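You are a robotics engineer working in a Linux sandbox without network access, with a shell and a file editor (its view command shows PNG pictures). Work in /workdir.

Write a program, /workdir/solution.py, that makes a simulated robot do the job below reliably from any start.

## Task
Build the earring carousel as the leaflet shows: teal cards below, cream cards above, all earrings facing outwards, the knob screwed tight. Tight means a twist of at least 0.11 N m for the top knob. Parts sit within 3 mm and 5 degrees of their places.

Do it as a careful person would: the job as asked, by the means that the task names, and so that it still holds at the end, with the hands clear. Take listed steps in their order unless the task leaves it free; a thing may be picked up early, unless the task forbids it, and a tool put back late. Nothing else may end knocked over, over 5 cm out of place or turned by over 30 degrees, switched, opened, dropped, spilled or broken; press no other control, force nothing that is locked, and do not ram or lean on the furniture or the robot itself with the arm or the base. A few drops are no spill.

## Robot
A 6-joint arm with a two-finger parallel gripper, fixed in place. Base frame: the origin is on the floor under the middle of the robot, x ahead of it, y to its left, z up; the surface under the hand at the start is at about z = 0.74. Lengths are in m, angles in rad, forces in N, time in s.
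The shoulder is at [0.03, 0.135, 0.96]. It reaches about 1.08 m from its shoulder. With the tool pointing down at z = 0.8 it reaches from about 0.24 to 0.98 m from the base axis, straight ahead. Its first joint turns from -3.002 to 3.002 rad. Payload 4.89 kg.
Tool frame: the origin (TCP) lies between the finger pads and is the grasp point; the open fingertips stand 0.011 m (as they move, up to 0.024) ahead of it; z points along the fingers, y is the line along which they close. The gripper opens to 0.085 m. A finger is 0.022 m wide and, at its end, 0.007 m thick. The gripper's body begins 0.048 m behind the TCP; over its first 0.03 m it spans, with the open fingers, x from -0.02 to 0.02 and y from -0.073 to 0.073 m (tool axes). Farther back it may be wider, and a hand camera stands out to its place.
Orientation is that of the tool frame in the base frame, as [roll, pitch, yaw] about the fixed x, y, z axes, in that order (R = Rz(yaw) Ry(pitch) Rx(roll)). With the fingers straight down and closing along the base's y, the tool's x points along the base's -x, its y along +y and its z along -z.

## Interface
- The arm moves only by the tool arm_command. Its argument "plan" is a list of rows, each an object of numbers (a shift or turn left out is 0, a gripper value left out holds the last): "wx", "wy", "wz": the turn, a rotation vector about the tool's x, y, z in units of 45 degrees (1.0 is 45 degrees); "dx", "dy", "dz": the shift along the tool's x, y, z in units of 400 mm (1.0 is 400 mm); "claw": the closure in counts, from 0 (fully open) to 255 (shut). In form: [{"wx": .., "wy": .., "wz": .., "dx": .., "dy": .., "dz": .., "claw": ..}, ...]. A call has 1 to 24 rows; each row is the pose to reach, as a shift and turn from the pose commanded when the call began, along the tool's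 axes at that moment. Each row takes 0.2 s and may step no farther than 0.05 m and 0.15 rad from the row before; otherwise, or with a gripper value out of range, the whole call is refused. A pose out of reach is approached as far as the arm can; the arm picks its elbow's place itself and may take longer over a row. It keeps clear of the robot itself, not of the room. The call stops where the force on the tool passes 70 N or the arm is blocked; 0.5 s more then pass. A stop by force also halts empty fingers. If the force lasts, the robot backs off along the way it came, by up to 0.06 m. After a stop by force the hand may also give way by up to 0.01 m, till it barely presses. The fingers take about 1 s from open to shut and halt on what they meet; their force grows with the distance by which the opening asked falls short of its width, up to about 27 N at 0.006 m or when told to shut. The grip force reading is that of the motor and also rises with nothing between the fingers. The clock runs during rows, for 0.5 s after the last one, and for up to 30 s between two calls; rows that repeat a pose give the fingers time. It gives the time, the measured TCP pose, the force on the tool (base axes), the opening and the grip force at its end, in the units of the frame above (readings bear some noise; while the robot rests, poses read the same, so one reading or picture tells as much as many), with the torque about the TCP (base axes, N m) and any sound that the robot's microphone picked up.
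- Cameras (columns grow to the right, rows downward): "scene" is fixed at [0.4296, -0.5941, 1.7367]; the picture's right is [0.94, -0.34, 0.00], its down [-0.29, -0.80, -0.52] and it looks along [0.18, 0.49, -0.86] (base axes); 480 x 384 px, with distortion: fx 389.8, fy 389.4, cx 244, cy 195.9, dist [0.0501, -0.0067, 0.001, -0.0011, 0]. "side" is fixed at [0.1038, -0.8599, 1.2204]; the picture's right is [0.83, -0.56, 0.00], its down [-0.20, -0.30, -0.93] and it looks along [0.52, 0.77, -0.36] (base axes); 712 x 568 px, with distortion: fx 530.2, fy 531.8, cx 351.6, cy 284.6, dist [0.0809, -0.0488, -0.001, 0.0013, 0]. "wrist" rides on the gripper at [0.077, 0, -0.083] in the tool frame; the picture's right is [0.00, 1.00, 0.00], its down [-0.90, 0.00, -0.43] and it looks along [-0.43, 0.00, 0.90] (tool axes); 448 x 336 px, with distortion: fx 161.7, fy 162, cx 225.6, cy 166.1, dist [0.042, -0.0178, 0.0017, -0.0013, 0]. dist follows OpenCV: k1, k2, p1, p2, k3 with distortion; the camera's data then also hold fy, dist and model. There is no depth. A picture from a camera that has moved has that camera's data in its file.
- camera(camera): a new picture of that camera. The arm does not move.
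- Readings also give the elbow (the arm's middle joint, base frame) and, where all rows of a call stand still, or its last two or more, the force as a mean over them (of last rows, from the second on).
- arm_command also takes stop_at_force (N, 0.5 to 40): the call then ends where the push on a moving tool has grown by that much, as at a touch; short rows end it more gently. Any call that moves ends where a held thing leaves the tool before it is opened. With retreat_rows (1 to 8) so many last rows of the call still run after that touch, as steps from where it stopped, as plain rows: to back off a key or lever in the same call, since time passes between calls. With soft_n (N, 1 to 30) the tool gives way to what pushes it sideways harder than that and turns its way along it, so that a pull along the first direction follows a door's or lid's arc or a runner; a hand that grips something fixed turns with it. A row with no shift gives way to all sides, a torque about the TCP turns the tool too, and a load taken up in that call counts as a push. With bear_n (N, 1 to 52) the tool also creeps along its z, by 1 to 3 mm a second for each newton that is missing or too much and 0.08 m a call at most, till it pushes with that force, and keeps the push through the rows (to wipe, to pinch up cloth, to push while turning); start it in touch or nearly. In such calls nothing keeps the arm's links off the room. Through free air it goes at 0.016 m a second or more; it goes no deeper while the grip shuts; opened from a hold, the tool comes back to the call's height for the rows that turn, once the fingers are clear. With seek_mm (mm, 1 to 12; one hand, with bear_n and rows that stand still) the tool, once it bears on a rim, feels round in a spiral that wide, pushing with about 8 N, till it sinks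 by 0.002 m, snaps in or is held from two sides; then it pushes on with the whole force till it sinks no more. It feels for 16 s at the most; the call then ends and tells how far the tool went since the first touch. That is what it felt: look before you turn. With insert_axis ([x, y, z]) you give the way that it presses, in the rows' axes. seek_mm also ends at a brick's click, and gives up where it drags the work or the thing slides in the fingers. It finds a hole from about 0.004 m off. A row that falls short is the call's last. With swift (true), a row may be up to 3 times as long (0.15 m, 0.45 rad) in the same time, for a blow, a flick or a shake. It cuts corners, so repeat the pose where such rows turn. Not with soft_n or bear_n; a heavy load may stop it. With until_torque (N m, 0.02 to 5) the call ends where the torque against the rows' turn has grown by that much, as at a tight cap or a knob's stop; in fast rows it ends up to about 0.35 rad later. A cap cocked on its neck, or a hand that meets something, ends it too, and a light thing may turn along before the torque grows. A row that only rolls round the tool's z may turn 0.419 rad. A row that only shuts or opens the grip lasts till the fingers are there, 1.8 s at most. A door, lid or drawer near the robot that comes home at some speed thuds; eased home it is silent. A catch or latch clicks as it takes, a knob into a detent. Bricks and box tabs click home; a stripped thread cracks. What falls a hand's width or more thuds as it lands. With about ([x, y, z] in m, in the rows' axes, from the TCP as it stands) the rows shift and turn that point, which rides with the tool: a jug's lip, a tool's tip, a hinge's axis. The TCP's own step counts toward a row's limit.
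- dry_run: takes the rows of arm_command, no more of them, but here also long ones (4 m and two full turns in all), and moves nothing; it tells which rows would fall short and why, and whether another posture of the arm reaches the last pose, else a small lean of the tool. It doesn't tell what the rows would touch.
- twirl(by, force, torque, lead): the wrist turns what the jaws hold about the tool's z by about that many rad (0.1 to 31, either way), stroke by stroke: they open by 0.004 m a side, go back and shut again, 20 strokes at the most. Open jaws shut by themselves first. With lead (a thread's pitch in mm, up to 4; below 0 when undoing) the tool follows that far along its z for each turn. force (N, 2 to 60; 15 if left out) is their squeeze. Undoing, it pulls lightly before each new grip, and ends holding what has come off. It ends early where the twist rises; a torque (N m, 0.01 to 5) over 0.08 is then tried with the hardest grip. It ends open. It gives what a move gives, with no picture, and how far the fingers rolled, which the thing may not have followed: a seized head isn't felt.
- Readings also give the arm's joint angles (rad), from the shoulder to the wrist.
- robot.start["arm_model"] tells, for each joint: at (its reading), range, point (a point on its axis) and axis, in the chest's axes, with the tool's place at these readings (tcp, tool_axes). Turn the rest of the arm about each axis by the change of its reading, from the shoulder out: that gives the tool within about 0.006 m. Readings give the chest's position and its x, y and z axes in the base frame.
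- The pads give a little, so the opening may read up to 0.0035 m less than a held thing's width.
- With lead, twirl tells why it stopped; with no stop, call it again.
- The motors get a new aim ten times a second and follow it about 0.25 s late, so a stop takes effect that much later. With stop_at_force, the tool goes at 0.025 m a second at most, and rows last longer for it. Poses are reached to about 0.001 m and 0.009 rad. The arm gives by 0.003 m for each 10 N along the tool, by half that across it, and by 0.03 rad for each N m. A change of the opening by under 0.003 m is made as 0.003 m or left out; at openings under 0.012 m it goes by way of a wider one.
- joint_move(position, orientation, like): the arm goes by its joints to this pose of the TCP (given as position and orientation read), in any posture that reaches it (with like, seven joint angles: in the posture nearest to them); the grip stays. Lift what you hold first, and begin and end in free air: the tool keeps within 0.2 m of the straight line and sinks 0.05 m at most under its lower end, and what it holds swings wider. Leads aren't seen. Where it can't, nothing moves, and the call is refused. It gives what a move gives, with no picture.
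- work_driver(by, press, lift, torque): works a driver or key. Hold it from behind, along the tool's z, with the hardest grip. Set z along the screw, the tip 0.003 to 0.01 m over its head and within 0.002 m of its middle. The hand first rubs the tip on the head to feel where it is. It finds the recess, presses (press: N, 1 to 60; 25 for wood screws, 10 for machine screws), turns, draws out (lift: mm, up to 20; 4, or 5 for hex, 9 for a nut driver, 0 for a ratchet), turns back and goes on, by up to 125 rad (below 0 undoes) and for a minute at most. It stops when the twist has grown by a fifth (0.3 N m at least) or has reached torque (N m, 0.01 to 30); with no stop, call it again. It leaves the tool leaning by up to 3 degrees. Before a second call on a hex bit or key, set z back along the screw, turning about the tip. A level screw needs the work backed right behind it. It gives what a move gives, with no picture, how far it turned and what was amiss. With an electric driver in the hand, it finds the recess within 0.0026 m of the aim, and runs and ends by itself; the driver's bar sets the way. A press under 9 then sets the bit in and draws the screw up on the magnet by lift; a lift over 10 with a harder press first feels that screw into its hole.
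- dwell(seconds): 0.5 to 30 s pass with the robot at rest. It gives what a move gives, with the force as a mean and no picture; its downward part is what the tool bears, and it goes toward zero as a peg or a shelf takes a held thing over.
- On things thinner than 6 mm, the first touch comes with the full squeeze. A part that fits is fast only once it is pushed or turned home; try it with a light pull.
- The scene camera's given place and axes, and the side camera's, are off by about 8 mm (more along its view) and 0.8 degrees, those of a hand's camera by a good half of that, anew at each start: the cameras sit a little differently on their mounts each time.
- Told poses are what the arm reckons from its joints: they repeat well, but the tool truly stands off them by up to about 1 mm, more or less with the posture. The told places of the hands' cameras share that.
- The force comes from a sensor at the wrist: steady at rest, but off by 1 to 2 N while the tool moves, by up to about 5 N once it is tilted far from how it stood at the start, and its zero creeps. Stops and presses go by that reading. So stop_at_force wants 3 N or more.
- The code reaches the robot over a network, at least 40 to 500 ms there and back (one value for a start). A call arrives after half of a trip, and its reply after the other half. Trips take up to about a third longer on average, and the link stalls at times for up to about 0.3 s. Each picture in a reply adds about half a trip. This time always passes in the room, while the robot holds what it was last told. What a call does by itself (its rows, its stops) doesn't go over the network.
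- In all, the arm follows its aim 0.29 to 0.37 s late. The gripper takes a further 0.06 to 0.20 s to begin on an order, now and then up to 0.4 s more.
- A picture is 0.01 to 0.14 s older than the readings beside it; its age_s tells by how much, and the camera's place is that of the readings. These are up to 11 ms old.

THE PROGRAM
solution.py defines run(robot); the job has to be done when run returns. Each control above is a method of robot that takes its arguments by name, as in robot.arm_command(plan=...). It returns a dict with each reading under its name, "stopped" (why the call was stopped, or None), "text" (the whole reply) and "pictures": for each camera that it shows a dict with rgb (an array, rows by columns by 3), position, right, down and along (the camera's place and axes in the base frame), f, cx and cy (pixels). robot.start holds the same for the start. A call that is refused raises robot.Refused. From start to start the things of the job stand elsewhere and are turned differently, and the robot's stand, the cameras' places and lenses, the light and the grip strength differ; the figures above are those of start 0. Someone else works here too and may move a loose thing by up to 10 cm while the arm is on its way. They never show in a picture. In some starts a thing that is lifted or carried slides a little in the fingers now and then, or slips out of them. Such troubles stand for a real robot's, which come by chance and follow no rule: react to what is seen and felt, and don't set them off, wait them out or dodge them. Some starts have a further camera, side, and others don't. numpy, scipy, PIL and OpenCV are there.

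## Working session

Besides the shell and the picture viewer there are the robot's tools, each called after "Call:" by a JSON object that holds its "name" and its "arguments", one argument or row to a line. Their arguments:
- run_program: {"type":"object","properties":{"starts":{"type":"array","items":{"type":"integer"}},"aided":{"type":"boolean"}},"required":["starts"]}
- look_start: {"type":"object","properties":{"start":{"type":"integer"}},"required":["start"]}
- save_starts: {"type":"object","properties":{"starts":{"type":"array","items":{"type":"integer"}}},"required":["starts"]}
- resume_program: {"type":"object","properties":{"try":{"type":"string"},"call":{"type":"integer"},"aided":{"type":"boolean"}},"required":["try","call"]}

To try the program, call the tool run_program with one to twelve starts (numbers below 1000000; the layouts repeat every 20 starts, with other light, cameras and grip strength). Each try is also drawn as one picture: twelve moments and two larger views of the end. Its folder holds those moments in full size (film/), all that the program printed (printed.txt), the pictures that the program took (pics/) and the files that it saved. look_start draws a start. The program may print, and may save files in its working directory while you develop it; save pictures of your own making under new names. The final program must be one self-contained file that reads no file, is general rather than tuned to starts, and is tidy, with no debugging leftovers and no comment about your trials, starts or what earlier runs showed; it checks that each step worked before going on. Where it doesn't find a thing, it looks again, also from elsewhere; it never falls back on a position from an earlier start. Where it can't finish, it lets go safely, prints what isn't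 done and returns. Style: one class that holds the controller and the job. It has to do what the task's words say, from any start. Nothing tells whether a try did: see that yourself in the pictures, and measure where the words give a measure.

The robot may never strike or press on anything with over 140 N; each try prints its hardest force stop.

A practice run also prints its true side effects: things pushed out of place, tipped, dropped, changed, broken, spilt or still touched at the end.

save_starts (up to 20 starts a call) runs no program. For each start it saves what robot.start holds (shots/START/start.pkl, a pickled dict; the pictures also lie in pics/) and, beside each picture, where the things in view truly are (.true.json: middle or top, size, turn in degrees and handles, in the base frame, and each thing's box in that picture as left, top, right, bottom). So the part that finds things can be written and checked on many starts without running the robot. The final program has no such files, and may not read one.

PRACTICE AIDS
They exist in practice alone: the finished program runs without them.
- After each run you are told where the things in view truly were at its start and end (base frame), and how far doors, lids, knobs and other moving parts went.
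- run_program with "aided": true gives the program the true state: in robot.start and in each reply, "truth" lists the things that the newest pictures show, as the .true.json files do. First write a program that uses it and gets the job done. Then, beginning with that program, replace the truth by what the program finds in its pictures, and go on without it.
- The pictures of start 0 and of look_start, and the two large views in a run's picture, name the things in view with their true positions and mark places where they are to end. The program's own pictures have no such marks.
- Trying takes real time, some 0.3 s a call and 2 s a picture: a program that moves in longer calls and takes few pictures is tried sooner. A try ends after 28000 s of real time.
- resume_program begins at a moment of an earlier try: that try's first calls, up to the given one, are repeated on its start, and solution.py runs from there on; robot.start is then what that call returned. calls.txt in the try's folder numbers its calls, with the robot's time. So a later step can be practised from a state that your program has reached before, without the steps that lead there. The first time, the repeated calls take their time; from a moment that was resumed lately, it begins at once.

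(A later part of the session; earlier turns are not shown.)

```bash
cd /workdir && cat src/c_arm.py src/d_see.py
```

```text
# ------------------------------------------------------------------------------------------------ the robot and its job

UPPER_ARM, FOREARM, WRIST_ASIDE, WRIST_LINK, WRIST_TO_TCP = 0.425, 0.392, 0.127, 0.1, 0.242
LINK_RADIUS = 0.05
SWING_LIMIT, ROLL_LIMIT = 1.8, 2.9
CAMERA_MOUNT = shift(0.077, 0, -0.083) @ turn(y=-25.5 * DEG) @ turn(z=QUARTER)
TABLE_HEIGHT = 0.74
TALLEST = 0.34
ROWS_PER_CALL = 24
ROW_TURN = 0.125
ROW_UNITS = np.array([0.4, 0.4, 0.4, np.pi / 4, np.pi / 4, np.pi / 4])
ROOM = 20 * MM
HOVER = 40 * MM
SAG = 20 * MM
SPARE = 18 * MM
TILTS = np.array([0, 15, -15, 30, -30, 40, -40, 48]) * DEG
YAWS = np.arange(16) * np.pi / 8
ATTEMPTS = 5
TIGHT = 0.16
# How far a pose may be off along and about its axes: on the table, a card in its slot, and between the pads.
LOOSE = np.array([10 * MM, 10 * MM, 0, 0, 0, 5 * DEG])
SLACK = np.array([0.3 * MM, 1 * MM, 0.5 * MM, 0.5 * DEG, 1 * DEG, 0.5 * DEG])
SLIDE = np.array([0.3 * MM, 0.3 * MM, 3 * MM, 0, 0.5 * DEG, 5 * DEG])
# Where to try next, in mm, when a part lands on a rim.
ROUND_OFFSETS = [(0, 0)] * 2 + [(r * np.cos(a), r * np.sin(a)) for r in (1.3, 2.6) for a in np.arange(0, 6, 1.05) + r]
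CARD_OFFSETS = [(0, 0), (0, 1.6), (0, -1.6), (0, 3.2), (0, -3.2), (2, 0), (-2, 0), (0, 4.8), (0, -4.8)]


class CarouselBuilder:
    """Controls the arm, keeps track of the things on the table and builds the carousel."""

    def __init__(self, robot):
        self.robot = robot
        self.reading = robot.start
        self.shoulder = np.add(robot.start["chest position"], robot.start["arm_model"]["point"][0])
        self.aim = self.tool()
        self.opening = FULL_OPENING
        self.mount = CAMERA_MOUNT
        self.white_balance = None
        self.last_view = None
        self.table = TABLE_HEIGHT
        self.things = []
        self.missed = []
        self.free_table = np.zeros(MAP_SIZE, bool)
        self.clutter_gap = np.zeros(MAP_SIZE)
        self.clutter_top = np.full(MAP_SIZE, TABLE_HEIGHT + TALLEST)
        self.held = None
        self.in_hand = None

    # -------------------------------------------------------------------------------------------- the arm

    def tool(self):
        """The measured pose of the tool."""
        rotation = Rotation.from_euler("xyz", self.reading["orientation"]).as_rotvec()
        return shift(*self.reading["position"]) @ turn(*rotation)

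    def links(self, pose):
        """The arm at a tool pose: points along its links, its stretch and its wrist's roll. None if out of reach."""
        up = np.array([0.0, 0.0, 1.0])
        wrist = pose[:3, 3] - WRIST_TO_TCP * pose[:3, 2] - self.shoulder
        if np.hypot(*wrist[:2]) < 0.27:
            return None
        swing = np.arctan2(wrist[1], wrist[0]) - np.arcsin(WRIST_ASIDE / np.hypot(*wrist[:2]))
        ahead, left = turn(z=swing)[:3, :2].T
        link = unit(np.cross(pose[:3, 2], left))
        bend = wrist - WRIST_LINK * link
        end = bend - WRIST_ASIDE * left
        span = np.linalg.norm(end)
        if not 0.2 < span < 0.806 or abs(swing) > SWING_LIMIT:
            return None
        rise = np.arctan2(end[2], end @ ahead) + np.arccos((UPPER_ARM ** 2 + span ** 2 - FOREARM ** 2)
                                                           / (2 * UPPER_ARM * span))
        elbow = UPPER_ARM * (np.cos(rise) * ahead + np.sin(rise) * up)
        bones = [(0.135 * left, elbow + 0.135 * left), (elbow, end), (end - 0.03 * left, bend),
                 (bend - 0.03 * link, wrist), (wrist - 0.03 * pose[:3, 2], wrist + 0.04 * pose[:3, 2])]
        points = np.vstack([np.linspace(a, b, int(np.linalg.norm(b - a) / 0.02) + 2) for a, b in bones])
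        return SimpleNamespace(points=points + self.shoulder, span=span,
                               roll=np.arctan2(link @ pose[:3, 1], -link @ pose[:3, 0]))

    def can_reach(self, pose):
        posture = self.links(pose)
        return (posture is not None and abs(posture.roll) < ROLL_LIMIT
                and not any(np.all(np.abs(step_between(pose, other)) < [0.05] * 3 + [0.5] * 3) for other in self.missed))

    def drive(self, poses, openings=None, **options):
        """Runs the tool through these poses, one a row. Returns whether it went all the way."""
        for first in range(0, len(poses), ROWS_PER_CALL):
            batch = poses[first:first + ROWS_PER_CALL]
            plan = [dict(zip(("dx", "dy", "dz", "wx", "wy", "wz"), (step_between(self.aim, pose) / ROW_UNITS).tolist()))
                    for pose in batch]
            for row, self.opening in zip(plan, (openings or [])[first:]):
                row["claw"] = round(255 * (1 - self.opening / FULL_OPENING))
            self.reading = self.robot.arm_command(plan=plan, **options)
            stop = self.reading["stopped"]
            if stop and "as much as was asked" in stop:
                way = unit(batch[-1][:3, 3] - self.aim[:3, 3])
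                self.aim = shift(*way * (way @ (self.tool() - self.aim)[:3, 3])) @ self.aim
                return False
            if stop:
                self.aim = self.tool()
                raise RuntimeError(f"the arm {stop}")
            self.aim = batch[-1]
            error = step_between(self.aim, self.tool())
            if np.linalg.norm(error[:3]) > 15 * MM or np.linalg.norm(error[3:]) > 4 * DEG:
                self.aim = self.tool()
                self.missed.append(poses[-1])
                raise RuntimeError("the arm did not get where it was sent")
            if not options and len(batch) > 3:
                # The commanded pose is only known by adding up the steps, so it is kept near the measured one.
                self.aim = self.aim @ nudge(error * np.where(np.abs(error) > [1.3 * MM] * 3 + [9e-3] * 3, 0.7, 0.2))
        return True

    def glide(self, target, stride=20 * MM, **options):
        """Moves in a straight line. Returns whether it went all the way."""
        start, step = self.aim, step_between(self.aim, target)
        count = int(max(np.linalg.norm(step[:3]) / stride, np.linalg.norm(step[3:]) / ROW_TURN)) + 1
        return self.drive([start @ nudge(step * k / count) for k in range(1, count + 1)], **options)

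    def rise(self, height, stride=20 * MM):
        self.glide(self.within_reach(shift(z=height) @ self.aim), stride)

    def set_opening(self, opening):
        self.drive([self.aim] * 3, [opening] * 3)

    def within_reach(self, pose):
        """The pose, drawn towards the robot as far as it has to be."""
        inward = -unit(np.r_[pose[:2, 3] - self.shoulder[:2], 0])
        if np.hypot(*pose[:2, 3]) < 0.6:
            inward = -inward
        for distance in np.arange(0, 0.3, 4 * MM):
            if self.links(shift(*distance * inward) @ pose) is not None:
                return shift(*distance * inward) @ pose
        return pose

    def polar(self, pose):
        """A pose as distance and bearing from the first joint, height, yaw against the arm, and what lean remains."""
        x, y = pose[:2, 3] - self.shoulder[:2]
        yaw = np.arctan2(-pose[0, 1], pose[1, 1])
        wrist = pose[:2, 3] - WRIST_TO_TCP * pose[:2, 2] - self.shoulder[:2]
        swing = np.arctan2(wrist[1], wrist[0]) - np.arcsin(min(WRIST_ASIDE / np.hypot(*wrist), 1))
        lean = Rotation.from_matrix((turn(z=-yaw) @ pose @ DOWN)[:3, :3]).as_rotvec()
        return np.r_[np.hypot(x, y), np.arctan2(y, x), pose[2, 3], swing + wrap(yaw - swing), lean]

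    def along(self, corners, stride):
        """Poses along a path that is straight between polar corners, eased at both ends."""
        def pose_at(r, bearing, z, yaw, *lean):
            point = self.shoulder[:2] + r * np.array([np.cos(bearing), np.sin(bearing)])
            return self.within_reach(shift(*point, z) @ turn(z=yaw) @ turn(*lean) @ DOWN)

        fine = [pose_at(*point) for a, b in zip(corners, corners[1:]) for point in np.linspace(a, b, 12)]
        steps = np.array([step_between(a, b) for a, b in zip(fine, fine[1:])])
        rows = np.r_[0, np.cumsum(np.maximum(np.linalg.norm(steps[:, :3], axis=1) / stride,
                                             np.linalg.norm(steps[:, 3:], axis=1) / ROW_TURN) + 1e-9)]
        count = int(rows[-1]) + 3
        pace = np.cumsum(np.minimum(1, 0.4 * np.minimum(np.arange(1, count + 1), np.arange(count, 0, -1))))
        points = np.vstack([np.linspace(a, b, 12) for a, b in zip(corners, corners[1:])])
        return [pose_at(*(np.interp(row, rows, column) for column in points.T)) for row in pace / pace[-1] * rows[-1]]

    def travel(self, target, opening=None):
        """Goes up, across at the lowest height that is clear, and down to the target."""
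        widest = max(self.opening, opening or 0)
        start, end = self.polar(self.aim), self.polar(target)
        obstacles = self.obstacles(self.held)
        for height in np.arange(min(start[2], end[2]), self.table + 0.5, 0.03):
            over = [np.r_[point[:2], max(point[2], height), point[3:]] for point in (start, end)]
            if all(self.gaps(pose, widest, obstacles, loaded=True).min() > 0.75 * ROOM
                   for pose in self.along(over, 30 * MM)):
                break
        corners = [start, *over, end]
        if self.held:
            legs = [leg for leg in zip(corners, corners[1:]) if np.abs(leg[1] - leg[0]).max() > MM]
            path = [pose for leg in legs for pose in self.along(leg, 35 * MM)] + [target]
        else:
            path = self.along(corners, 45 * MM) + [target]
        clear = np.argmax([pose[2, 3] > over[0][2] - 10 * MM for pose in path])
        openings = [self.opening] * clear + [opening or self.opening] * (len(path) - clear)
        self.drive(path, openings)

    # -------------------------------------------------------------------------------------------- keeping clear

    def obstacles(self, but=None):
        points = [apply(thing.pose, thing.model.skin) for thing in self.things if thing is not but]
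        return cKDTree(np.vstack(points + [np.zeros((1, 3))]))

    def gaps(self, pose, opening, obstacles, loaded=False):
        """The room left by fingers, hand, arm and load to the things, by the hand to the table, and to clutter."""
        posture = self.links(pose)
        if posture is None:
            return np.full(6, -1.0)
        hand, arm = hand_shape(round(opening / MM)), posture.points
        fingers, body = apply(pose, hand.fingers), apply(pose, hand.body)
        load = body[:1]
        if loaded and self.held:
            load = apply(pose @ self.in_hand, self.held.model.skin[::3])
            load = np.vstack([load, load - [0, 0, SAG]])

        def to_things(points, radius=0.0):
            return obstacles.query(points, distance_upper_bound=ROOM + radius)[0].min() - radius

        def to_clutter(points, radius=0.0):
            cells = cells_of(points)
            return np.maximum(self.clutter_gap[cells], points[:, 2] - self.clutter_top[cells]).min() - radius

        # Fingertips may come close to what a part stands on, so they count as a little higher than they are.
        return np.minimum(ROOM, [to_things(fingers + [0, 0, 6 * MM]), to_things(body), to_things(arm, LINK_RADIUS),
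                                 to_things(load), min(body[:, 2].min(), load[:, 2].min()) - self.table,
                                 min(to_clutter(np.vstack([fingers, body, load])), to_clutter(arm, LINK_RADIUS))])

    def effort(self, pose, opening, obstacles, leeway=0.0):
        """How awkward a pose is; infinite if it can't be taken. Clutter is mapped too large: leeway allows for it."""
        if not self.can_reach(pose):
            return np.inf
        gaps, posture = self.gaps(pose, opening, obstacles), self.links(pose)
        if min(gaps[:-1].min(), gaps[-1] + leeway) < 4 * MM:
            return np.inf
        return (2 * np.sum((1 - gaps / ROOM) ** 2) + 0.3 * max(abs(posture.roll) - 2, 0)
                + 10 * max(0.33 - posture.span, 0, posture.span - 0.77))

    def detour(self, pose):
        """A small cost for the way from where the hand is."""
        change = np.abs(self.polar(pose) - self.polar(self.aim))
        return 0.06 * change[3] + 0.3 * change[:3].sum()

    # -------------------------------------------------------------------------------------------- seeing

    def snap(self):
        """A picture from the hand's camera. Things in whose place it shows bare table are marked as lost."""
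        view = pinhole(self.robot.camera(camera="wrist")["pictures"]["wrist"])
        view.tool = self.tool()
        view.hand = hand_shape(round(np.clip(self.reading["width"], 0, FULL_OPENING) / MM))
        view.usable = view.valid & ~ndimage.binary_dilation(cover(view, view.hand, inverse(self.mount)), iterations=10)
        view.table, colour = bare_table(view.rgb, view.usable)
        if self.white_balance is None and colour is not None:
            self.white_balance = (TABLE_COLOUR / colour).astype(np.float32)
        if self.white_balance is not None:
            view.rgb *= self.white_balance
        if self.held:
            self.held.pose = view.tool @ self.in_hand
        for thing in self.things:
            if thing.base is None and thing is not self.held and apart(view.tool, thing.pose, 3) < 0.4:
                pixels = self.surface(view, thing)
                thing.lost |= len(pixels) > 30 and pick_pixels(view.table, pixels).mean() > 0.25
        self.last_view = view
        return view

    def camera(self, view):
        return view.tool @ self.mount

    def in_the_way(self, view, thing):
        """The hand and the other things that may overlap a thing in a view, with their poses in the camera's frame."""
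        into = inverse(self.camera(view))

        def cone(other):
            centre = apply(into @ other.pose, other.model.centre)
            return unit(centre), np.arcsin(min(other.model.extent / np.linalg.norm(centre), 1))

        axis, spread = cone(thing)
        return [(view.hand, inverse(self.mount))] + [
            (other.model, into @ other.pose) for other in self.things
            if other is not thing and np.arccos(min(cone(other)[0] @ axis, 1)) < cone(other)[1] + spread]

    def fit(self, group, views, spread, reaches, pivot=None):
        """Finds the motion of a rigid group of things that suits the views best, without making it.

        spread gives the plausible shift and turn along the pivot's axes. Returns the motion, and the numbers of
        edge points that confirm it and that should have.
        """
        pivot = group[0].pose if pivot is None else pivot
        free = np.flatnonzero(spread)

        def motion(values):
            return pivot @ nudge(np.eye(6)[:, free] @ values) @ inverse(pivot)

        def placer(into, pose):
            return lambda values: into @ motion(values) @ pose

        sights = [(view, thing.model, placer(inverse(self.camera(view)), thing.pose), self.in_the_way(view, thing))
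                  for view in views for thing in group]
        values, confirmed, expected = align(sights, np.asarray(spread)[free], reaches)
        return motion(values), confirmed, expected

    def surface(self, view, thing):
        return visible_surface(view, thing.model, inverse(self.camera(view)) @ thing.pose, self.in_the_way(view, thing))

    def colours(self, thing, views):
        """The colours that the views show where a thing is thought to be."""
        pixels = [(view, self.surface(view, thing)) for view in views]
        return np.vstack([np.zeros((0, 3))] + [colours_at(view, p[None])[0] for view, p in pixels if len(p)])

    def showing(self, view, thing):
        """How many edge points of a thing a view shows."""
        pose = inverse(self.camera(view)) @ thing.pose
        return sum(len(edge[0]) for edge in visible_edges(view, thing.model, pose, self.in_the_way(view, thing)))

    def riders(self, thing):
        """A thing and all that stands in or on it."""
        return [thing] + [rider for other in self.things if other.base is thing for rider in self.riders(other)]

    def displace(self, thing, motion):
        for rider in self.riders(thing):
            rider.pose = motion @ rider.pose

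    def measure(self, thing, views, spread=LOOSE, least=0.55):
        """Corrects a thing's pose from views. Returns whether they show it about where it was thought to be."""
        group = [thing] + [rider for rider in self.riders(thing)[1:] if "card" not in rider.name]
        motion, confirmed, expected = self.fit(group, views, spread, (6, 3, 2, 2))
        if confirmed < least * expected + 6:
            return False
        self.displace(thing, motion)
        return True

    def look_at(self, things, distance=0.22, shun=()):
        """Takes a picture from a clear pose that shows these things well, turned away from the views to shun."""
        middle = np.mean([apply(thing.pose, thing.model.solids[0].centre) for thing in things], axis=0)
        obstacles = self.obstacles(self.held)
        options = []
        for yaw, tilt, scale in product(np.arange(0, 360, 30) * DEG, np.array([-20, 0, 25]) * DEG, (1, 1.3, 1.7)):
            camera = hand_at([0, 0, 0], yaw, tilt) @ self.mount @ turn(x=10 * DEG)
            pose = hand_at(middle - scale * distance * camera[:3, 2] - camera[:3, 3], yaw, tilt)
            if any(unit(middle - self.camera(view)[:3, 3]) @ camera[:3, 2] > 0.9 for view in shun):
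                continue
            if self.can_reach(pose) and self.gaps(pose, FULL_OPENING, obstacles, loaded=True).min() > 0.9 * ROOM:
                view = SimpleNamespace(**{**vars(self.last_view), "tool": pose, "hand": hand_shape(85)})
                fronts = [unit(self.camera(view)[:3, 3] - middle) @ thing.pose[:3, 0]
                          for thing in things if "card" in thing.name]
                worth = sum(np.log(self.showing(view, thing) + 1) for thing in things) / len(things)
                options.append((self.detour(pose) - worth - min(fronts, default=0), pose))
        if not options:
            raise RuntimeError(f"there is no clear view of the {things[0].name}")
        self.travel(min(options, key=lambda option: option[0])[1], None if self.held else FULL_OPENING)
        return self.snap()

    # -------------------------------------------------------------------------------------------- finding the things

    def map_table(self, views, height=0.0, masks=None):
        """For each cell at a height over the table: in how many views it lies before bare table, and in any at all."""
        bare, seen = np.zeros(MAP_SIZE), np.zeros(MAP_SIZE)
        for view, mask in zip(views, masks or [view.table for view in views]):
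            camera = self.camera(view)
            near = np.linalg.norm(MAP_POINTS - camera[:2, 3], axis=-1) < 1.3 * (camera[2, 3] - self.table - height)
            bare += near & onto_map(view, camera, mask, self.table + height)
            seen += near & onto_map(view, camera, view.usable, self.table + height)
        return bare, seen

    def sweep(self, offset=0.0):
        """Pictures from high above. Places that have turned out not to be over the table are left out."""
        stations = [hand_at([r * np.cos(b), r * np.sin(b), self.table + TALLEST + 0.07], b)
                    for r, step in ((0.46, 36), (0.8, 22)) for b in (np.arange(-4, 4) + offset) * step * DEG]
        stations = [pose for pose in stations if self.can_reach(pose) and abs(heading(pose @ DOWN)) < 85 * DEG]
        views = []
        while stations:
            pose = stations.pop(np.argmin([self.detour(station) for station in stations]))
            bare, seen = self.map_table(views)
            below = np.linalg.norm(MAP_POINTS - pose[:2, 3], axis=-1) < 0.12
            if np.mean(((bare > 0) | (seen == 0))[below]) > 0.3:
                self.travel(pose, None if self.held else FULL_OPENING)
                views.append(self.snap())
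        return views

    def spot(self, thing, views):
        """The likeliest place on the table for a thing in these views, as (score, pose)."""
        model, before = thing.model, thing.pose
        bare, seen = self.map_table(views, model.solids[0].centre[2])
        taken = np.where(seen > 0, 1 - bare / np.maximum(seen, 1), 1) ** 2
        yaws = np.arange(0, np.pi, 4 * DEG) if thing.name == "rack" else [0.0]
        rest = [other for other in self.things if other.base is None and other is not thing and other is not self.held]
        found = [(0.0, before)]
        for point, yaw in footprint_peaks(taken, model, yaws, 6):
            thing.pose = shift(*point, self.table) @ turn(z=yaw)
            if any(overlap(thing, other) for other in rest):
                continue
            near = sorted(views, key=lambda view: -len(self.surface(view, thing)) / apart(view.tool, thing.pose, 3))[:4]
            thing.pose = self.fit([thing], near, LOOSE * [1, 1, 0, 0, 0, len(yaws) > 1], (4,))[0] @ thing.pose
            colour = likeness(self.colours(thing, near), model.solids[0].material)
            if colour < 0.2:
                continue
            if "tier" in thing.name:
                self.scan_yaw(thing, near[:2])
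            motion, confirmed, expected = self.fit([thing], near, LOOSE, (3, 2, 2))
            found.append((colour * confirmed / (expected + 10), motion @ thing.pose))
        thing.pose = before
        return max(found, key=lambda entry: entry[0])

    def scan_yaw(self, tier, views):
        """Turns a tier's model to where its slots meet those in the views."""
        centre, trials = tier.pose, []
        for angle in np.arange(-45, 45, 6) * DEG:
            tier.pose = centre @ turn(z=angle)
            trials.append((sum(self.fit([tier], [view], LOOSE / 3, (2, 2))[1] for view in views), angle))
        tier.pose = centre @ turn(z=max(trials)[1])

    def discover(self, names, views, least):
        """Adds the named things to the known ones, the plainest first. Adds views until all are found."""
        wanted = [make(name, np.eye(4)) for name in names]
        offsets = [0.5, 0.25]
        while wanted:
            spots = [self.spot(thing, views) for thing in wanted]
            best = np.argmax([score for score, _ in spots])
            if spots[best][0] > least:
                wanted[best].pose = spots[best][1]
                self.things.append(wanted.pop(best))
            elif offsets:
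                views += self.sweep(offsets.pop(0))
            else:
                raise RuntimeError(f"the {wanted[0].name} is nowhere to be seen")

    def calibrate(self, views):
        """Finds the camera's true place on the hand, and the table's height, from many views of the known things."""
        def stand(k, values):
            x, y, yaw = values[7 + 3 * k:10 + 3 * k]
            return shift(x, y, values[6]) @ self.things[k].pose @ turn(z=yaw)

        def placer(view, k):
            return lambda values: inverse(self.camera(view) @ nudge(values[:6])) @ stand(k, values)

        sights = [(view, thing.model, placer(view, k), self.in_the_way(view, thing))
                  for view in views for k, thing in enumerate(self.things) if apart(view.tool, thing.pose) < 0.45]
        spread = [5 * MM] * 3 + [0.6 * DEG] * 3 + [1 * MM] + [10 * MM, 10 * MM, 5 * DEG] * len(self.things)
        values, confirmed, expected = align(sights, spread, (5, 3, 2, 2))
        for k, thing in enumerate(self.things):
            thing.pose = stand(k, values)
        self.mount = self.mount @ nudge(values[:6])
        self.table += values[6]
        return confirmed / (expected + 1)

    def map_clutter(self, views):
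        """Maps all else that stands on the table, as columns that reach as high as the views can't rule out."""
        bare, seen = self.map_table(views)
        regions = ndimage.label(bare > 0)[0]
        self.free_table = regions == 1 + np.bincount(regions.ravel())[1:].argmax()
        points = MAP_POINTS[self.free_table]
        rim = cv2.convexHull(np.stack(cells_of(np.vstack([points, 1.1 * points]))[::-1], axis=-1).astype(np.int32))
        known = np.zeros(MAP_SIZE, bool)
        for thing in self.things:
            known[cells_of(apply(thing.pose, thing.model.skin))] = True
        unknown = (cv2.fillConvexPoly(np.zeros(MAP_SIZE, np.uint8), rim, 1) > 0) & (seen > 0) & (bare == 0)
        standing = unknown = ndimage.binary_opening(unknown & (ndimage.distance_transform_edt(~known) > 5), iterations=2)
        top = np.zeros(MAP_SIZE)
        for height in np.arange(0.02, TALLEST, 0.02):
            top[standing] = self.table + height
            standing = standing & (self.map_table(views, height)[0] == 0)
        self.clutter_top = ndimage.maximum_filter(top, 2 * int((ROOM + LINK_RADIUS / 2) / CELL) + 1)
        self.clutter_gap = CELL * (ndimage.distance_transform_edt(~unknown) - ndimage.distance_transform_edt(unknown))

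    def read_rack(self, rack):
        """Adds the cards that stand in a rack, and tells their colours from a look at their faces."""
        if rack.pose[:2, 0] @ rack.pose[:2, 3] > 0:
            rack.pose = rack.pose @ turn(z=np.pi)
        cards = [make("teal card", rack.pose @ seat, rack) for seat in rack.model.seats]
        self.things += cards
        views = []
        while cards and len(views) < 3:
            views.append(self.look_at(cards, 0.26, views))
            self.measure(rack, views)
            for card in cards:
                colours = self.colours(card, views)
                score, colour = max((likeness(colours, colour), colour) for colour in ("teal", "cream"))
                card.name = f"{colour} card" if score > 0.3 and len(colours) > 40 else "other card"
                card.model = SHAPES[card.name] if len(colours) > 40 else card.model
            cards = [card for card in cards if len(self.colours(card, views)) <= 40]

    def survey(self):
        """Finds all the parts and whatever else is on the table, and calibrates the camera on the way."""
        self.things = []
        views = self.sweep()
        self.discover(["foot", "large tier", "small tier"], views, 0.15)
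        self.calibrate(views)
        self.discover(["rack", "rack"], views, 0.5)
        self.map_clutter(views)
        close = []
        for _ in range(3):
            close.append(self.look_at([self.named("large tier")], 0.26, close))
        for tier in self.named("large tier"), self.named("small tier"):
            self.scan_yaw(tier, sorted(views + close, key=lambda view: -self.showing(view, tier))[:2])
        if self.calibrate(views + close) < 0.7:
            raise RuntimeError("the pictures do not agree with each other")
        self.discover(["ring", "spacer", "knob"], views, 0.3)
        self.map_clutter(views)
        for rack in [thing for thing in self.things if thing.name == "rack"]:
            self.read_rack(rack)

    def named(self, name):
        return next(thing for thing in self.things if thing.name == name)

    def find_again(self, thing):
        """Finds a loose thing that is not where it was: first nearby, then all over the table."""
        views = []
        for attempt in range(4):
            if attempt < 2:
                views += [self.look_at([thing], 0.36, views)]
            else:
                views += self.sweep(attempt / 4)
            score, pose = self.spot(thing, views)
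            if score > 0.45:
                self.displace(thing, pose @ inverse(thing.pose))
                thing.lost = False
                return
        raise RuntimeError(f"the {thing.name} is nowhere to be seen")
```

```bash
cd /workdir && cat src/e_job.py; cat dev_wrap.py; cat mk.sh; cat ed.py; cat off.py; cat show.py; cat an.py; cat calls.py
```

```text
    # -------------------------------------------------------------------------------------------- handling

    def grips(self, thing):
        """Ways to hold a thing, as (tool pose in its frame, lean). Its axis runs through the ends of the pads."""
        card = "card" in thing.name
        hand = hand_shape(round((thing.model.width + SPARE) / MM))
        points, own = np.vstack([hand.fingers, hand.body]), cKDTree(thing.model.skin)
        for yaw, tilt in product([-QUARTER, QUARTER] if card else YAWS, TILTS):
            height = thing.model.hold + 12 * MM * np.cos(tilt) + 11 * MM * abs(np.sin(tilt))
            grip = hand_at([0, 0, height], yaw, tilt) @ shift(z=12 * MM - fingertip(thing.model.width))
            if own.query(apply(grip, points), distance_upper_bound=ROOM)[0].min() > 4 * MM:
                yield grip, tilt

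    def choose_grip(self, thing, goals, liking, leeway):
        """The easiest grip with which a thing can be taken and brought to one of the goals, and that goal's index."""
        obstacles, efforts = self.obstacles(thing), {}

        def effort(pose, opening):
            key = tuple(pose[:3].round(3).ravel())
            if key not in efforts:
                free = self.can_reach(shift(z=HOVER) @ pose)
                efforts[key] = self.effort(pose, opening, obstacles, leeway) if free else np.inf
            return efforts[key]

        best = np.inf, None, None
        for grip, tilt in self.grips(thing):
            cost = liking(tilt)
            if cost < best[0]:
                cost += effort(thing.pose @ grip, thing.model.width + SPARE) + self.detour(thing.pose @ grip)
            for index, goal in enumerate(goals if cost < best[0] else []):
                total = cost + effort(goal @ grip, self.release_opening(thing))
                total += 0.06 * abs(self.polar(goal @ grip)[3] - self.polar(thing.pose @ grip)[3])
                if total < best[0]:
                    best = total, grip, index
        return best[1:]

    def release_opening(self, thing):
        return 13 * MM if "card" in thing.name else thing.model.width + SPARE

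    def pick(self, thing, grip):
        """Takes a thing, measuring it on the way down, and lifts it clear."""
        views, card = [], "card" in thing.name
        for height in (HOVER,) if card else (3.5 * HOVER, HOVER):
            self.travel(self.within_reach(shift(z=height) @ thing.pose @ grip), thing.model.width + SPARE)
            views.append(self.snap())
            measured = thing.base if card else thing
            measured.lost |= not self.measure(measured, views, LOOSE / 10 if card else LOOSE, 0.4)
            for other in self.things:
                if other.lost:
                    raise RuntimeError(f"the {other.name} is not where it was")
        self.glide(shift(z=HOVER - 8 * MM) @ thing.pose @ grip)
        if not self.glide(thing.pose @ grip, 5 * MM, stop_at_force=6):
            raise RuntimeError(f"the fingers met something on the way to the {thing.name}")
        self.set_opening(0.0)
        if abs(self.reading["width"] - thing.model.width) > min(4 * MM, thing.model.width / 2):
            self.set_opening(thing.model.width + SPARE)
            raise RuntimeError(f"the fingers did not close on the {thing.name}")
        source = thing.pose
        self.held, self.in_hand, thing.base = thing, centred(inverse(self.tool()) @ source), None
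        self.rise(HOVER, 8 * MM)
        if not card:
            self.check_hold(self.snap())
            if self.held_height(source) < HOVER - 6 * MM:
                self.set_down(source)
                raise RuntimeError(f"the {thing.name} slid in the fingers")

    def check_hold(self, view):
        """Measures how the held thing sits between the pads, in case it has slid or turned."""
        thing, start = self.held, self.held.pose
        across = start[:3, :3].T @ view.tool[:3, 1]
        contact = shift(z=(thing.model.hold + thing.model.height) / 2) @ turn(z=np.arctan2(-across[0], across[1]))
        before = self.fit([thing], [view], np.zeros(6), (2,))[1]
        best = before + 2, start
        for sag in np.arange(0, min(thing.model.height - thing.model.hold, 30 * MM), 6 * MM):
            thing.pose = shift(z=-sag) @ start
            motion, confirmed, expected = self.fit([thing], [view], SLIDE, (6, 3, 2, 2), start @ contact)
            if confirmed > max(0.4 * expected, best[0]):
                best = confirmed, motion @ thing.pose
            if confirmed > 0.85 * expected:
                break
        # A small change in height is more likely an error of sight than a slide.
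        rise = best[1][2, 3] - start[2, 3]
        thing.pose = shift(z=-rise * (rise > -1.5 * MM)) @ best[1]
        self.in_hand = inverse(view.tool) @ thing.pose

    def holding_at(self, pose, height=0.0):
        """The tool's pose that puts the held thing at a height above a pose."""
        return shift(z=height) @ pose @ inverse(self.in_hand)

    def held_height(self, pose):
        return (self.tool() @ self.in_hand)[2, 3] - pose[2, 3]

    def let_go(self, pose, base):
        thing, self.held = self.held, None
        thing.pose, thing.base = pose, base
        self.set_opening(self.release_opening(thing))

    def free_spots(self):
        """Roomy places on the bare table, in easy reach."""
        room = np.minimum(CELL * ndimage.distance_transform_edt(self.free_table), self.clutter_gap)[::10, ::10].ravel()
        points = MAP_POINTS[::10, ::10].reshape(-1, 2)
        points = np.c_[points, np.full(len(points), self.table)]
        room = np.minimum(room, self.obstacles(self.held).query(points)[0])
        merit = np.minimum(room, 0.15) - 0.3 * np.abs(np.linalg.norm(points[:, :2] - self.shoulder[:2], axis=1) - 0.55)
        return [shift(*point) for point in points[np.argsort(-merit)[:30:10]]]

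    def set_down(self, pose):
        """Stands the held thing on the table."""
        if apart(self.aim, self.holding_at(pose)) > 10 * MM:
            self.travel(self.holding_at(pose, HOVER))
            self.check_hold(self.snap())
        self.glide(self.holding_at(pose, -2 * MM), 3 * MM, stop_at_force=4)
        self.let_go(pose, None)
        self.rise(HOVER)

    def fetch(self, thing, carrier, seats, liking):
        """Picks a thing up for one of a carrier's seats and returns that seat. Moves it to a better place if need be."""
        for other in self.things:
            if other.lost:
                self.find_again(other)
        for leeway in 0.0, 30 * MM:
            grip, index = self.choose_grip(thing, [carrier.pose @ seat for seat in seats], liking, leeway)
            if grip is not None:
                self.pick(thing, grip)
                return seats[index]
            if "card" not in thing.name:
                spots = [spot @ turn(z=yaw) for spot in self.free_spots() for yaw in YAWS[::2]]
                grip, index = self.choose_grip(thing, spots, abs, leeway)
                if grip is not None:
                    self.pick(thing, grip)
                    self.set_down(spots[index])
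                    return self.fetch(thing, carrier, seats, liking)
        raise RuntimeError(f"there is no clear way to take the {thing.name}")

    def hover_over(self, carrier, seat, height):
        """Brings the held thing over its seat and measures both afresh. Returns the seat's pose as seen from there."""
        for attempt in range(3):
            self.travel(self.holding_at(carrier.pose @ seat, height))
            view = self.snap()
            if "card" not in self.held.name:
                self.check_hold(view)
            centre = carrier.pose[:3, 3]
            if self.measure(carrier, [view], LOOSE / 10, 0.35):
                goal = carrier.pose @ seat
                self.displace(carrier, shift(*centre - carrier.pose[:3, 3]))
                return goal
            self.find_again(carrier.base or carrier)
        raise RuntimeError(f"the {carrier.name} can't be made out")

    def enter(self, carrier, seat, rim, depth, offsets, force):
        """Lowers the held thing until it is so deep past a rim, whose height over the seat is given.

        Where it lands on the rim, it is measured again and tried a little aside. Returns where it is heading.
        """
        landings = {}
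        for offset in offsets:
            if landings and min(landings.values()) < max(landings.values()) - depth:
                offset = min(landings, key=landings.get)
            goal = self.hover_over(carrier, seat, rim + SAG + 8 * MM) @ shift(*np.multiply(offset, MM))
            if self.glide(self.holding_at(goal, rim + 3 * MM), 4 * MM, stop_at_force=force + 2):
                self.glide(self.holding_at(goal, rim - depth - 4 * MM), 1.6 * MM, stop_at_force=force)
            height = self.tool()[2, 3]
            if height < max([self.holding_at(goal, rim)[2, 3], *landings.values()]) - depth:
                return goal
            landings[offset] = height
            self.rise(rim + SAG + 8 * MM - self.held_height(goal))
        raise RuntimeError(f"the {self.held.name} does not go in")

    # -------------------------------------------------------------------------------------------- the job

    def stack(self, name):
        """Threads a part onto the rod and lowers it all the way."""
        thing, foot = self.named(name), self.named("foot")
        if name == "small tier":
            yaws = heading(self.named("large tier").pose) - heading(foot.pose) + QUARTER * np.arange(4)
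        else:
            yaws = YAWS
        seats = [shift(z=SEAT_HEIGHT[name]) @ turn(z=yaw) for yaw in yaws]
        seat = self.fetch(thing, foot, seats, lambda tilt: 0.5 * abs(tilt - 5 * DEG))
        top = foot.model.height - SEAT_HEIGHT[name]
        goal = self.enter(foot, seat, top, STUD_LENGTH + 4 * MM, ROUND_OFFSETS, 8)
        for _ in range(3):
            self.glide(self.holding_at(goal, -1 * MM), 10 * MM, stop_at_force=10)
            if self.held_height(goal) < 2.5 * MM:
                break
        self.let_go(foot.pose @ seat, foot)
        self.rise(HOVER)
        self.check_seated(thing)

    def check_seated(self, thing):
        """Looks at a part that has been put in its place."""
        views = []
        for _ in range(3):
            views.append(self.look_at([thing], 0.2 + 0.8 * thing.model.radius, views))
            self.measure(self.named("foot"), views[-1:])
            if "tier" in thing.name:
                self.measure(thing, views[-1:], LOOSE * [0.03, 0.03, 0, 0, 0, 1])
            spread = SLACK if "card" in thing.name else [0.3 * MM, 0.3 * MM, 5 * MM, 0, 0, 0]
            motion, confirmed, expected = self.fit([thing], views[-1:], spread, (6, 3, 2, 2))
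            off = step_between(thing.pose, motion @ thing.pose)
            if confirmed > 0.4 * expected + 4 and np.linalg.norm(off[:3]) < 3 * MM and np.linalg.norm(off[3:]) < 5 * DEG:
                return
        print(f"The {thing.name} could not be seen in its place.")

    def screw_knob(self):
        """Sets the knob on the stud and turns it tight."""
        knob, foot = self.named("knob"), self.named("foot")
        seats = [shift(z=SEAT_HEIGHT["knob"]) @ turn(z=yaw) for yaw in YAWS]
        seat = self.fetch(knob, foot, seats, lambda tilt: np.inf if tilt else 0.0)
        self.enter(foot, seat, foot.model.height - SEAT_HEIGHT["knob"], 4 * MM, ROUND_OFFSETS, 4)
        self.held, knob.pose, knob.base = None, foot.pose @ seat, foot
        stops = 0
        for _ in range(8):
            self.reading = self.robot.twirl(by=25, force=15, torque=TIGHT, lead=1.0)
            self.aim, self.opening = self.tool(), self.reading["width"]
            stops += "torque asked" in (self.reading["stopped"] or "")
            if stops == 2:
                break
        self.rise(HOVER)
        self.check_seated(knob)

    def hang_card(self, colour, tier_name):
        """Moves one card of a colour from a rack into a free pocket of a tier, earrings outwards."""
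        tier = self.named(tier_name)
        cards = [thing for thing in self.things if thing.name == f"{colour} card" and thing.base is not tier]
        if not cards:
            raise RuntimeError(f"no {colour} card is left")
        card = max(cards, key=lambda thing: np.hypot(*thing.pose[:2, 3]))
        view = self.look_at([card], 0.2)
        if not (self.measure(card.base, [view]) and self.measure(card, [view], SLACK)):
            print("card not measured")
        seats = [seat for seat in tier.model.seats
                 if all(apart(other.pose, tier.pose @ seat) > 20 * MM for other in self.riders(tier)[1:])]
        seat = self.fetch(card, tier, seats, lambda tilt: abs(tilt - 30 * DEG) / 2)
        goal = self.enter(tier, seat, SLOT_DEPTH, 5 * MM, CARD_OFFSETS, 3)
        self.glide(self.holding_at(goal, 0.5 * MM), 2 * MM, stop_at_force=5)
        self.let_go(tier.pose @ seat, tier)
        self.rise(HOVER)
        self.check_seated(card)

    def recover(self):
        """Brings the hand to a safe state after a setback."""
        if self.held and self.reading["width"] < self.held.model.width / 2:
            thing, self.held = self.held, None
            thing.pose, thing.lost = shift(*(self.aim @ self.in_hand)[:2, 3], self.table), True
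            if "card" in thing.name:
                self.look_at([thing], 0.3)
                raise SystemExit
        elif self.held:
            raise SystemExit
        else:
            self.rise(HOVER)

    def build(self):
        steps = [("finding the parts", self.survey),
                 ("the ring", lambda: self.stack("ring")),
                 ("the large tier", lambda: self.stack("large tier")),
                 *[(f"teal card {k + 1}", lambda: self.hang_card("teal", "large tier")) for k in range(4)],
                 ("the spacer", lambda: self.stack("spacer")),
                 ("the small tier", lambda: self.stack("small tier")),
                 ("the knob", self.screw_knob),
                 *[(f"cream card {k + 1}", lambda: self.hang_card("cream", "small tier")) for k in range(4)]]
        for done, (name, step) in enumerate(steps):
            for _ in range(ATTEMPTS):
                try:
                    step()
                    break
                except RuntimeError as trouble:
                    print(f"Setback at {name}: {trouble}.")
                    self.recover()
            else:
                print("Not done:", ", ".join(name for name, _ in steps[done:]))
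                return
        print("The carousel is built.")


def run(robot):
    CarouselBuilder(robot).build()


# ---- development wrapper
import pickle, time, traceback, builtins
TN={'foot':'carousel foot','ring':'bearing ring','spacer':'spacer tube','knob':'top knob','rack':'card rack','teal card':'earring card','cream card':'earring card','other card':'earring card'}
np.set_printoptions(precision=1,suppress=True,linewidth=200)
class Dev(CarouselBuilder):
    def __init__(s,robot):
        super().__init__(robot); s.views=[]; s.f=open('log.txt','w'); s.truth=robot.start.get('truth',[]); s.calls=[]; s.states=[]
        class P:
            Refused=robot.Refused; start=robot.start
            def __getattr__(p,n):
                def call(**k):
                    r=getattr(robot,n)(**k); s.truth=r.get('truth',s.truth)
                    if n=='camera': s.pic={a:b for a,b in r['pictures'][k['camera']].items()}
                    else:
                        s.calls.append((n,{a:b for a,b in k.items() if a!='plan'},{a:b for a,b in r.items() if a not in('text','pictures','arm_model')}))
                        if n=='arm_command' and (r['stopped'] or r.get('sound')): s.log('   STOP',list(k.values())[1:],str(r['stopped'])[11:52],r['position'],r['ft_force'],r['width'],r.get('sound',''))
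                        if n not in('arm_command','twirl'): s.log('  ',n,{a:b for a,b in k.items() if a!='plan'},{a:(b[:60] if a=='stopped' and b and n=='arm_command' else b) for a,b in r.items() if a not in('text','pictures','arm_model','truth','chest axes','chest position','elbow','joint angles','clock','orientation',"joints allow a turn about the tool's z of")})
                    s.n+=1
                    if n=='twirl': s.log('   TEXT',r['stopped'],r['fingers rolled'],r.get('sound',''),[(a['name'][:5],a['centre'],a['yaw'],a.get('tilt')) for a in s.truth if a['name'] in('top knob','small tier','large tier','carousel foot')])
                    if n!='camera' and 'truth' in r: s.watch(r)
                    return r
                return call
        s.n=0; s.was=None; s.robot=P()
    def log(s,*a): builtins.print(f"[{s.n} {s.reading['clock']:.0f}s]",*a,file=s.f,flush=True)
    def err(s,t,pose=None):
        pose=t.pose if pose is None else pose
        c=apply(pose,[0,0,t.model.height/2]); m=[a for a in s.truth if a['name']==TN.get(t.name,t.name)]
        if not m: return ''
        a=min(m,key=lambda a:np.linalg.norm(np.array(a['centre'])-c))
        return f"err {(c-a['centre'])*1e3} yaw {wrap(heading(pose)-a['yaw']*DEG,QUARTER)/DEG if 'tier' in t.name or 'card' in t.name else 0:.1f} tilt {a.get('tilt')}"
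    def watch(s,r):
        T=shift(*r['position'])@turn(*Rotation.from_euler('xyz',r['orientation']).as_rotvec())
        if s.held:
            t=s.held; m=[a for a in s.truth if a['name']==TN.get(t.name,t.name)]
            if m:
                c=apply(T@s.in_hand,[0,0,t.model.height/2]); a=min(m,key=lambda a:np.linalg.norm(np.array(a['centre'])-c))
                d=np.r_[apply(inverse(T),a['centre'])*1e3,a.get('tilt',0)]
                if s.was is None: s.was=d; s.t0=r['clock']
                elif np.abs(d-s.was)[:3].max()>1.6 or abs(d-s.was)[3]>2.5:
                    s.log('   SLIDE',t.name,'world',T[:3,:3]@(d-s.was)[:3],'tilt',s.was[3],'->',d[3],'at',a['centre'],'after',round(r['clock']-s.t0,1),'w',r['width']); s.was=d
        else: s.was=None
    def state(s): return dict(things=[(t.name,t.pose,next((k for k,o in enumerate(s.things) if o is t.base),None)) for t in s.things],held=next((k for k,o in enumerate(s.things) if o is s.held),None),in_hand=s.in_hand,mount=s.mount,table=s.table,wb=s.white_balance,aim=s.aim,opening=s.opening,n=s.n)
    def snap(s):
        v=super().snap(); v.k=len(s.views); L=[t.name for t in s.things if t.lost]; L and s.log('  LOST',L,'v',v.k); s.views.append(dict(pic=s.pic,tool=v.tool,width=s.reading['width'],truth=s.truth,tag=traceback.extract_stack()[-2].name,**s.state())); return v
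    def fit(s,group,views,spread,reaches,pivot=None):
        r=super().fit(group,views,spread,reaches,pivot); s.lastfit=r; s.pivot=group[0].pose if pivot is None else pivot; return r
    def fitstr(s): return f"{s.lastfit[1]:.0f}/{s.lastfit[2]:.0f} move {step_between(s.pivot,s.lastfit[0]@s.pivot)*[1e3,1e3,1e3,57.3,57.3,57.3]}"
    def measure(s,thing,views,*a,**k):
        r=super().measure(thing,views,*a,**k); s.log('  measure',thing.name,'v',[v.k for v in views],r,s.fitstr(),s.err(thing)); return r
    def check_hold(s,view):
        h=s.in_hand; b=s.fit([s.held],[view],np.zeros(6),(2,))[1]; r=super().check_hold(view); s.log('  hold','CHANGED' if not np.allclose(h,s.in_hand) else 'kept',b,s.held.name,'v',view.k,s.fitstr(),s.err(s.held)); return r
    def rise(s,*a,**k):
        if s.held and s.was is None: s.watch(s.reading)
        return super().rise(*a,**k)
    def check_seated(s,thing):
        r=super().check_seated(thing); s.log('  seated',thing.name,s.fitstr(),s.err(thing)); return r
    def spot(s,thing,views):
        r=super().spot(thing,views); s.log('  spot',thing.name,round(r[0],2),s.err(thing,r[1])); return r
    def calibrate(s,views):
        r=super().calibrate(views); s.log('  calib',round(r,2),step_between(CAMERA_MOUNT,s.mount)*1e3,round(s.table,4)); return r
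    def survey(s):
        super().survey(); s.log('found',[t.name[0] for t in s.things if 'card' in t.name]); s.maps=(s.free_table,s.clutter_gap.astype(np.float32),s.clutter_top.astype(np.float32))
        for t in s.things[:8]: s.log('   ',t.name,s.err(t))
    def pick(s,thing,grip):
        P=thing.pose@grip; s.log('PICK',thing.name,'tilt',round(np.degrees(np.arcsin(-P[2,0]))),'gyaw',round(np.degrees(heading(grip@DOWN)),1),'roll',round(s.links(P).roll,1),'span',round(s.links(P).span,2),'gaps',s.gaps(P,thing.model.width+SPARE,s.obstacles(thing))*1e3)
        r=super().pick(thing,grip); s.log('  picked w',s.reading['width'],s.err(thing,s.tool()@s.in_hand)); return r
    def enter(s,carrier,seat,*a,**k):
        goal=carrier.pose@seat; P=s.holding_at(goal); s.log('  ENTER roll',round(s.links(P).roll,1),'gaps',s.gaps(P,s.release_opening(s.held),s.obstacles(s.held))*1e3,'held',s.err(s.held,s.tool()@s.in_hand))
        r=super().enter(carrier,seat,*a,**k); s.log('  entered',step_between(carrier.pose@seat,r)[:2]*1e3,'h',round(s.held_height(r)*1e3,1),'F',s.reading['ft_force']); return r
    def let_go(s,pose,base):
        s.log('  let go at',round(s.held_height(pose)*1e3,1),'F',s.reading['ft_force']); super().let_go(pose,base)
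def run(robot):
    B=Dev(robot); t=time.time()
    globals()['print']=lambda *a:(B.log('PRINT',*a),builtins.print(*a))
    try: B.build()
    except BaseException: B.log(traceback.format_exc()); builtins.print(traceback.format_exc()[-300:])
    B.log('real',round(time.time()-t),'cpu',round(time.process_time()),'pics',len(B.views))
    pickle.dump(dict(views=B.views,calls=B.calls,maps=getattr(B,'maps',None),end=B.state()),open('log.pkl','wb'))
cat src/*.py > final.py; cat final.py dev_wrap.py > solution.py; python3 -m py_compile solution.py; python3 -m pyflakes final.py 2>/dev/null
import glob
def rep(a,b,count=1):
    hits=[f for f in sorted(glob.glob('src/*.py')) if a in open(f).read()]
    assert len(hits)==1 and (count==0 or open(hits[0]).read().count(a)==count),(hits,a[:80])
    s=open(hits[0]).read(); open(hits[0],'w').write(s.replace(a,b))
def fn(name,new,indent='    '):
    """replace a whole def"""
    import re
    for f in sorted(glob.glob('src/*.py')):
        s=open(f).read()
        m=re.search(r'^%sdef %s\(.*?(?=^\n(?:\n|%s(?:def |# ---|@))|\Z)'%(indent,name,indent),s,re.S|re.M)
        if m:
            open(f,'w').write(s[:m.start()]+new.lstrip('\n')+s[m.end():]); return
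    raise KeyError(name)
import glob,pickle,time,sys
for f in sorted(glob.glob('src/*.py')): exec(compile(open(f).read() if f<'src/c' else '',f,'exec'))
exec(compile(''.join(open(f).read() for f in sorted(glob.glob('src/[c-y]_*.py'))),'cls','exec'))
from vv import montage
from tl import truth
np.set_printoptions(precision=2,suppress=True,linewidth=170)
class Fake:
    def __init__(s,start): s.start=pickle.load(open(f'shots/{start%20}/start.pkl','rb'))
    def camera(s,camera): return {'pictures':{'wrist':s.pic}}
def replay(B,e):
    B.robot.pic=e['pic']; B.tool=lambda:e['tool']; B.reading=dict(B.reading,width=e.get('width',0.085)); v=B.snap(); v.tag=e['tag']; v.e=e; return v
def draw(B,v,things=None,scale=3):
    im=cv2.resize(np.clip(v.rgb,0,255).astype(np.uint8),None,fx=scale,fy=scale,interpolation=cv2.INTER_CUBIC)
    for t in things or B.things:
        pose=inverse(B.camera(v))@t.pose
        for pts,n,mat in visible_edges(v,t.model,pose,B.in_the_way(v,t)):
            px=project(v,apply(pose,pts)); miss,found=find_edges(v,px,n,mat,2)
            for p,m,f in zip(px,miss,found):
                cv2.circle(im,tuple(np.round((p+.5)*scale-.5).astype(int).tolist()),1,(0,255,0) if f and abs(m)<.9 else (255,0,0),-1)
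    return im
TN={'foot':'carousel foot','ring':'bearing ring','spacer':'spacer tube','knob':'top knob','rack':'card rack','teal card':'earring card','cream card':'earring card','other card':'earring card'}
def err(name,pose,T):
    c=apply(pose,[0,0,SHAPES[name].height/2]); m=[t for t in T if t['name']==TN.get(name,name)]
    if not m: return None
    t=min(m,key=lambda t:np.linalg.norm(np.array(t['centre'])-c))
    e=np.r_[(c-t['centre'])*1e3, wrap(heading(pose)-t['yaw']*DEG,QUARTER)/DEG if ('tier' in name or 'card' in name or name=='rack') else 0]
    return e.round(1)
def new(name,pose=None): return SimpleNamespace(name=name,model=SHAPES[name],pose=np.eye(4) if pose is None else pose)
def restore(run,k=None):
    L=pickle.load(open(f'runs/{run}/log.pkl','rb')); B=CarouselBuilder(Fake(int(run.split('start')[1])))
    B.L=L
    if L['maps']: B.free_table,B.clutter_gap,B.clutter_top=L['maps']
    setstate(B,L['end'] if k is None else L['views'][k]); return B
def setstate(B,e):
    B.things=[make(n,p,b) for n,p,b in e['things']]
    for t in B.things: t.base=None if t.base is None else B.things[t.base]
    B.held=None if e['held'] is None else B.things[e['held']]; B.in_hand=e['in_hand']; B.mount=e['mount']; B.table=e['table']; B.white_balance=e['wb']; B.aim=e['aim']; B.opening=e['opening']
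def view(B,k): return replay(B,B.L['views'][k])
exec(open('off.py').read())
# usage: show.py scale cols run:k[:x0,y0,w,h] ...
sc=float(sys.argv[1]); cols=int(sys.argv[2]); ims=[]; cache={}
for a in sys.argv[3:]:
    p=a.split(':'); 
    if p[0] not in cache: cache[p[0]]=restore(p[0])
    B=cache[p[0]]; k=int(p[1].rstrip('r')); setstate(B,B.L['views'][k]); v=view(B,k)
    im=draw(B,v,scale=sc) if not p[1].endswith('r') else cv2.resize(np.clip(v.rgb,0,255).astype(np.uint8),None,fx=sc,fy=sc,interpolation=cv2.INTER_CUBIC)
    if len(p)>2: x,y,w,h=(int(int(q)*sc) for q in p[2].split(',')); im=im[y:y+h,x:x+w].copy()
    cv2.putText(im,a[:3]+a[9:].split(':')[0]+':'+p[1],(3,14),0,0.5,(255,255,0),1); ims.append(im)
montage(ims,cols,'v/a.png')
import sys,glob,re
for run in sys.argv[1:]:
  for d in sorted(glob.glob(f'runs/{run}*'),key=lambda d:int(d.split('start')[1])):
    print('==',d[5:])
    try: L=open(d+'/log.txt').read().split('\n')
    except: continue
    print('  landings',[sum(f'STOP [{f}]' in l for l in L) for f in (3,4,8)])
    for l in L:
        if l.startswith(' ') or 'Error' in l and not l.startswith('['): continue
        if re.search('SLIDE|PRINT|STOP|TEXT|real|False|Error|Exit|LOST',l) and not re.search(r'STOP \[(10|4|5|3|8)\]|measure foot.*False',l): print(re.sub(r'\s+',' ',l)[:210])
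import pickle,sys,numpy as np
run,name,a,b=sys.argv[1],sys.argv[2],float(sys.argv[3]),float(sys.argv[4])
L=pickle.load(open(f'runs/{run}/log.pkl','rb'))
for n,k,r in L['calls']:
    if a<=r.get('clock',-1)<=b:
        p=np.array(r['position']); m=[t for t in r.get('truth',[]) if name in t['name']]
        t=min(m,key=lambda t:np.linalg.norm(p-t['centre'])) if m else {}
        print(r['clock'],list(k.values()),'STOP' if r['stopped'] else '',r['position'],'F',r['ft_force'],'T',r['ft_torque'],'w',r['width'],t.get('centre'),t.get('yaw'),t.get('tilt'),r.get('sound',''))
```

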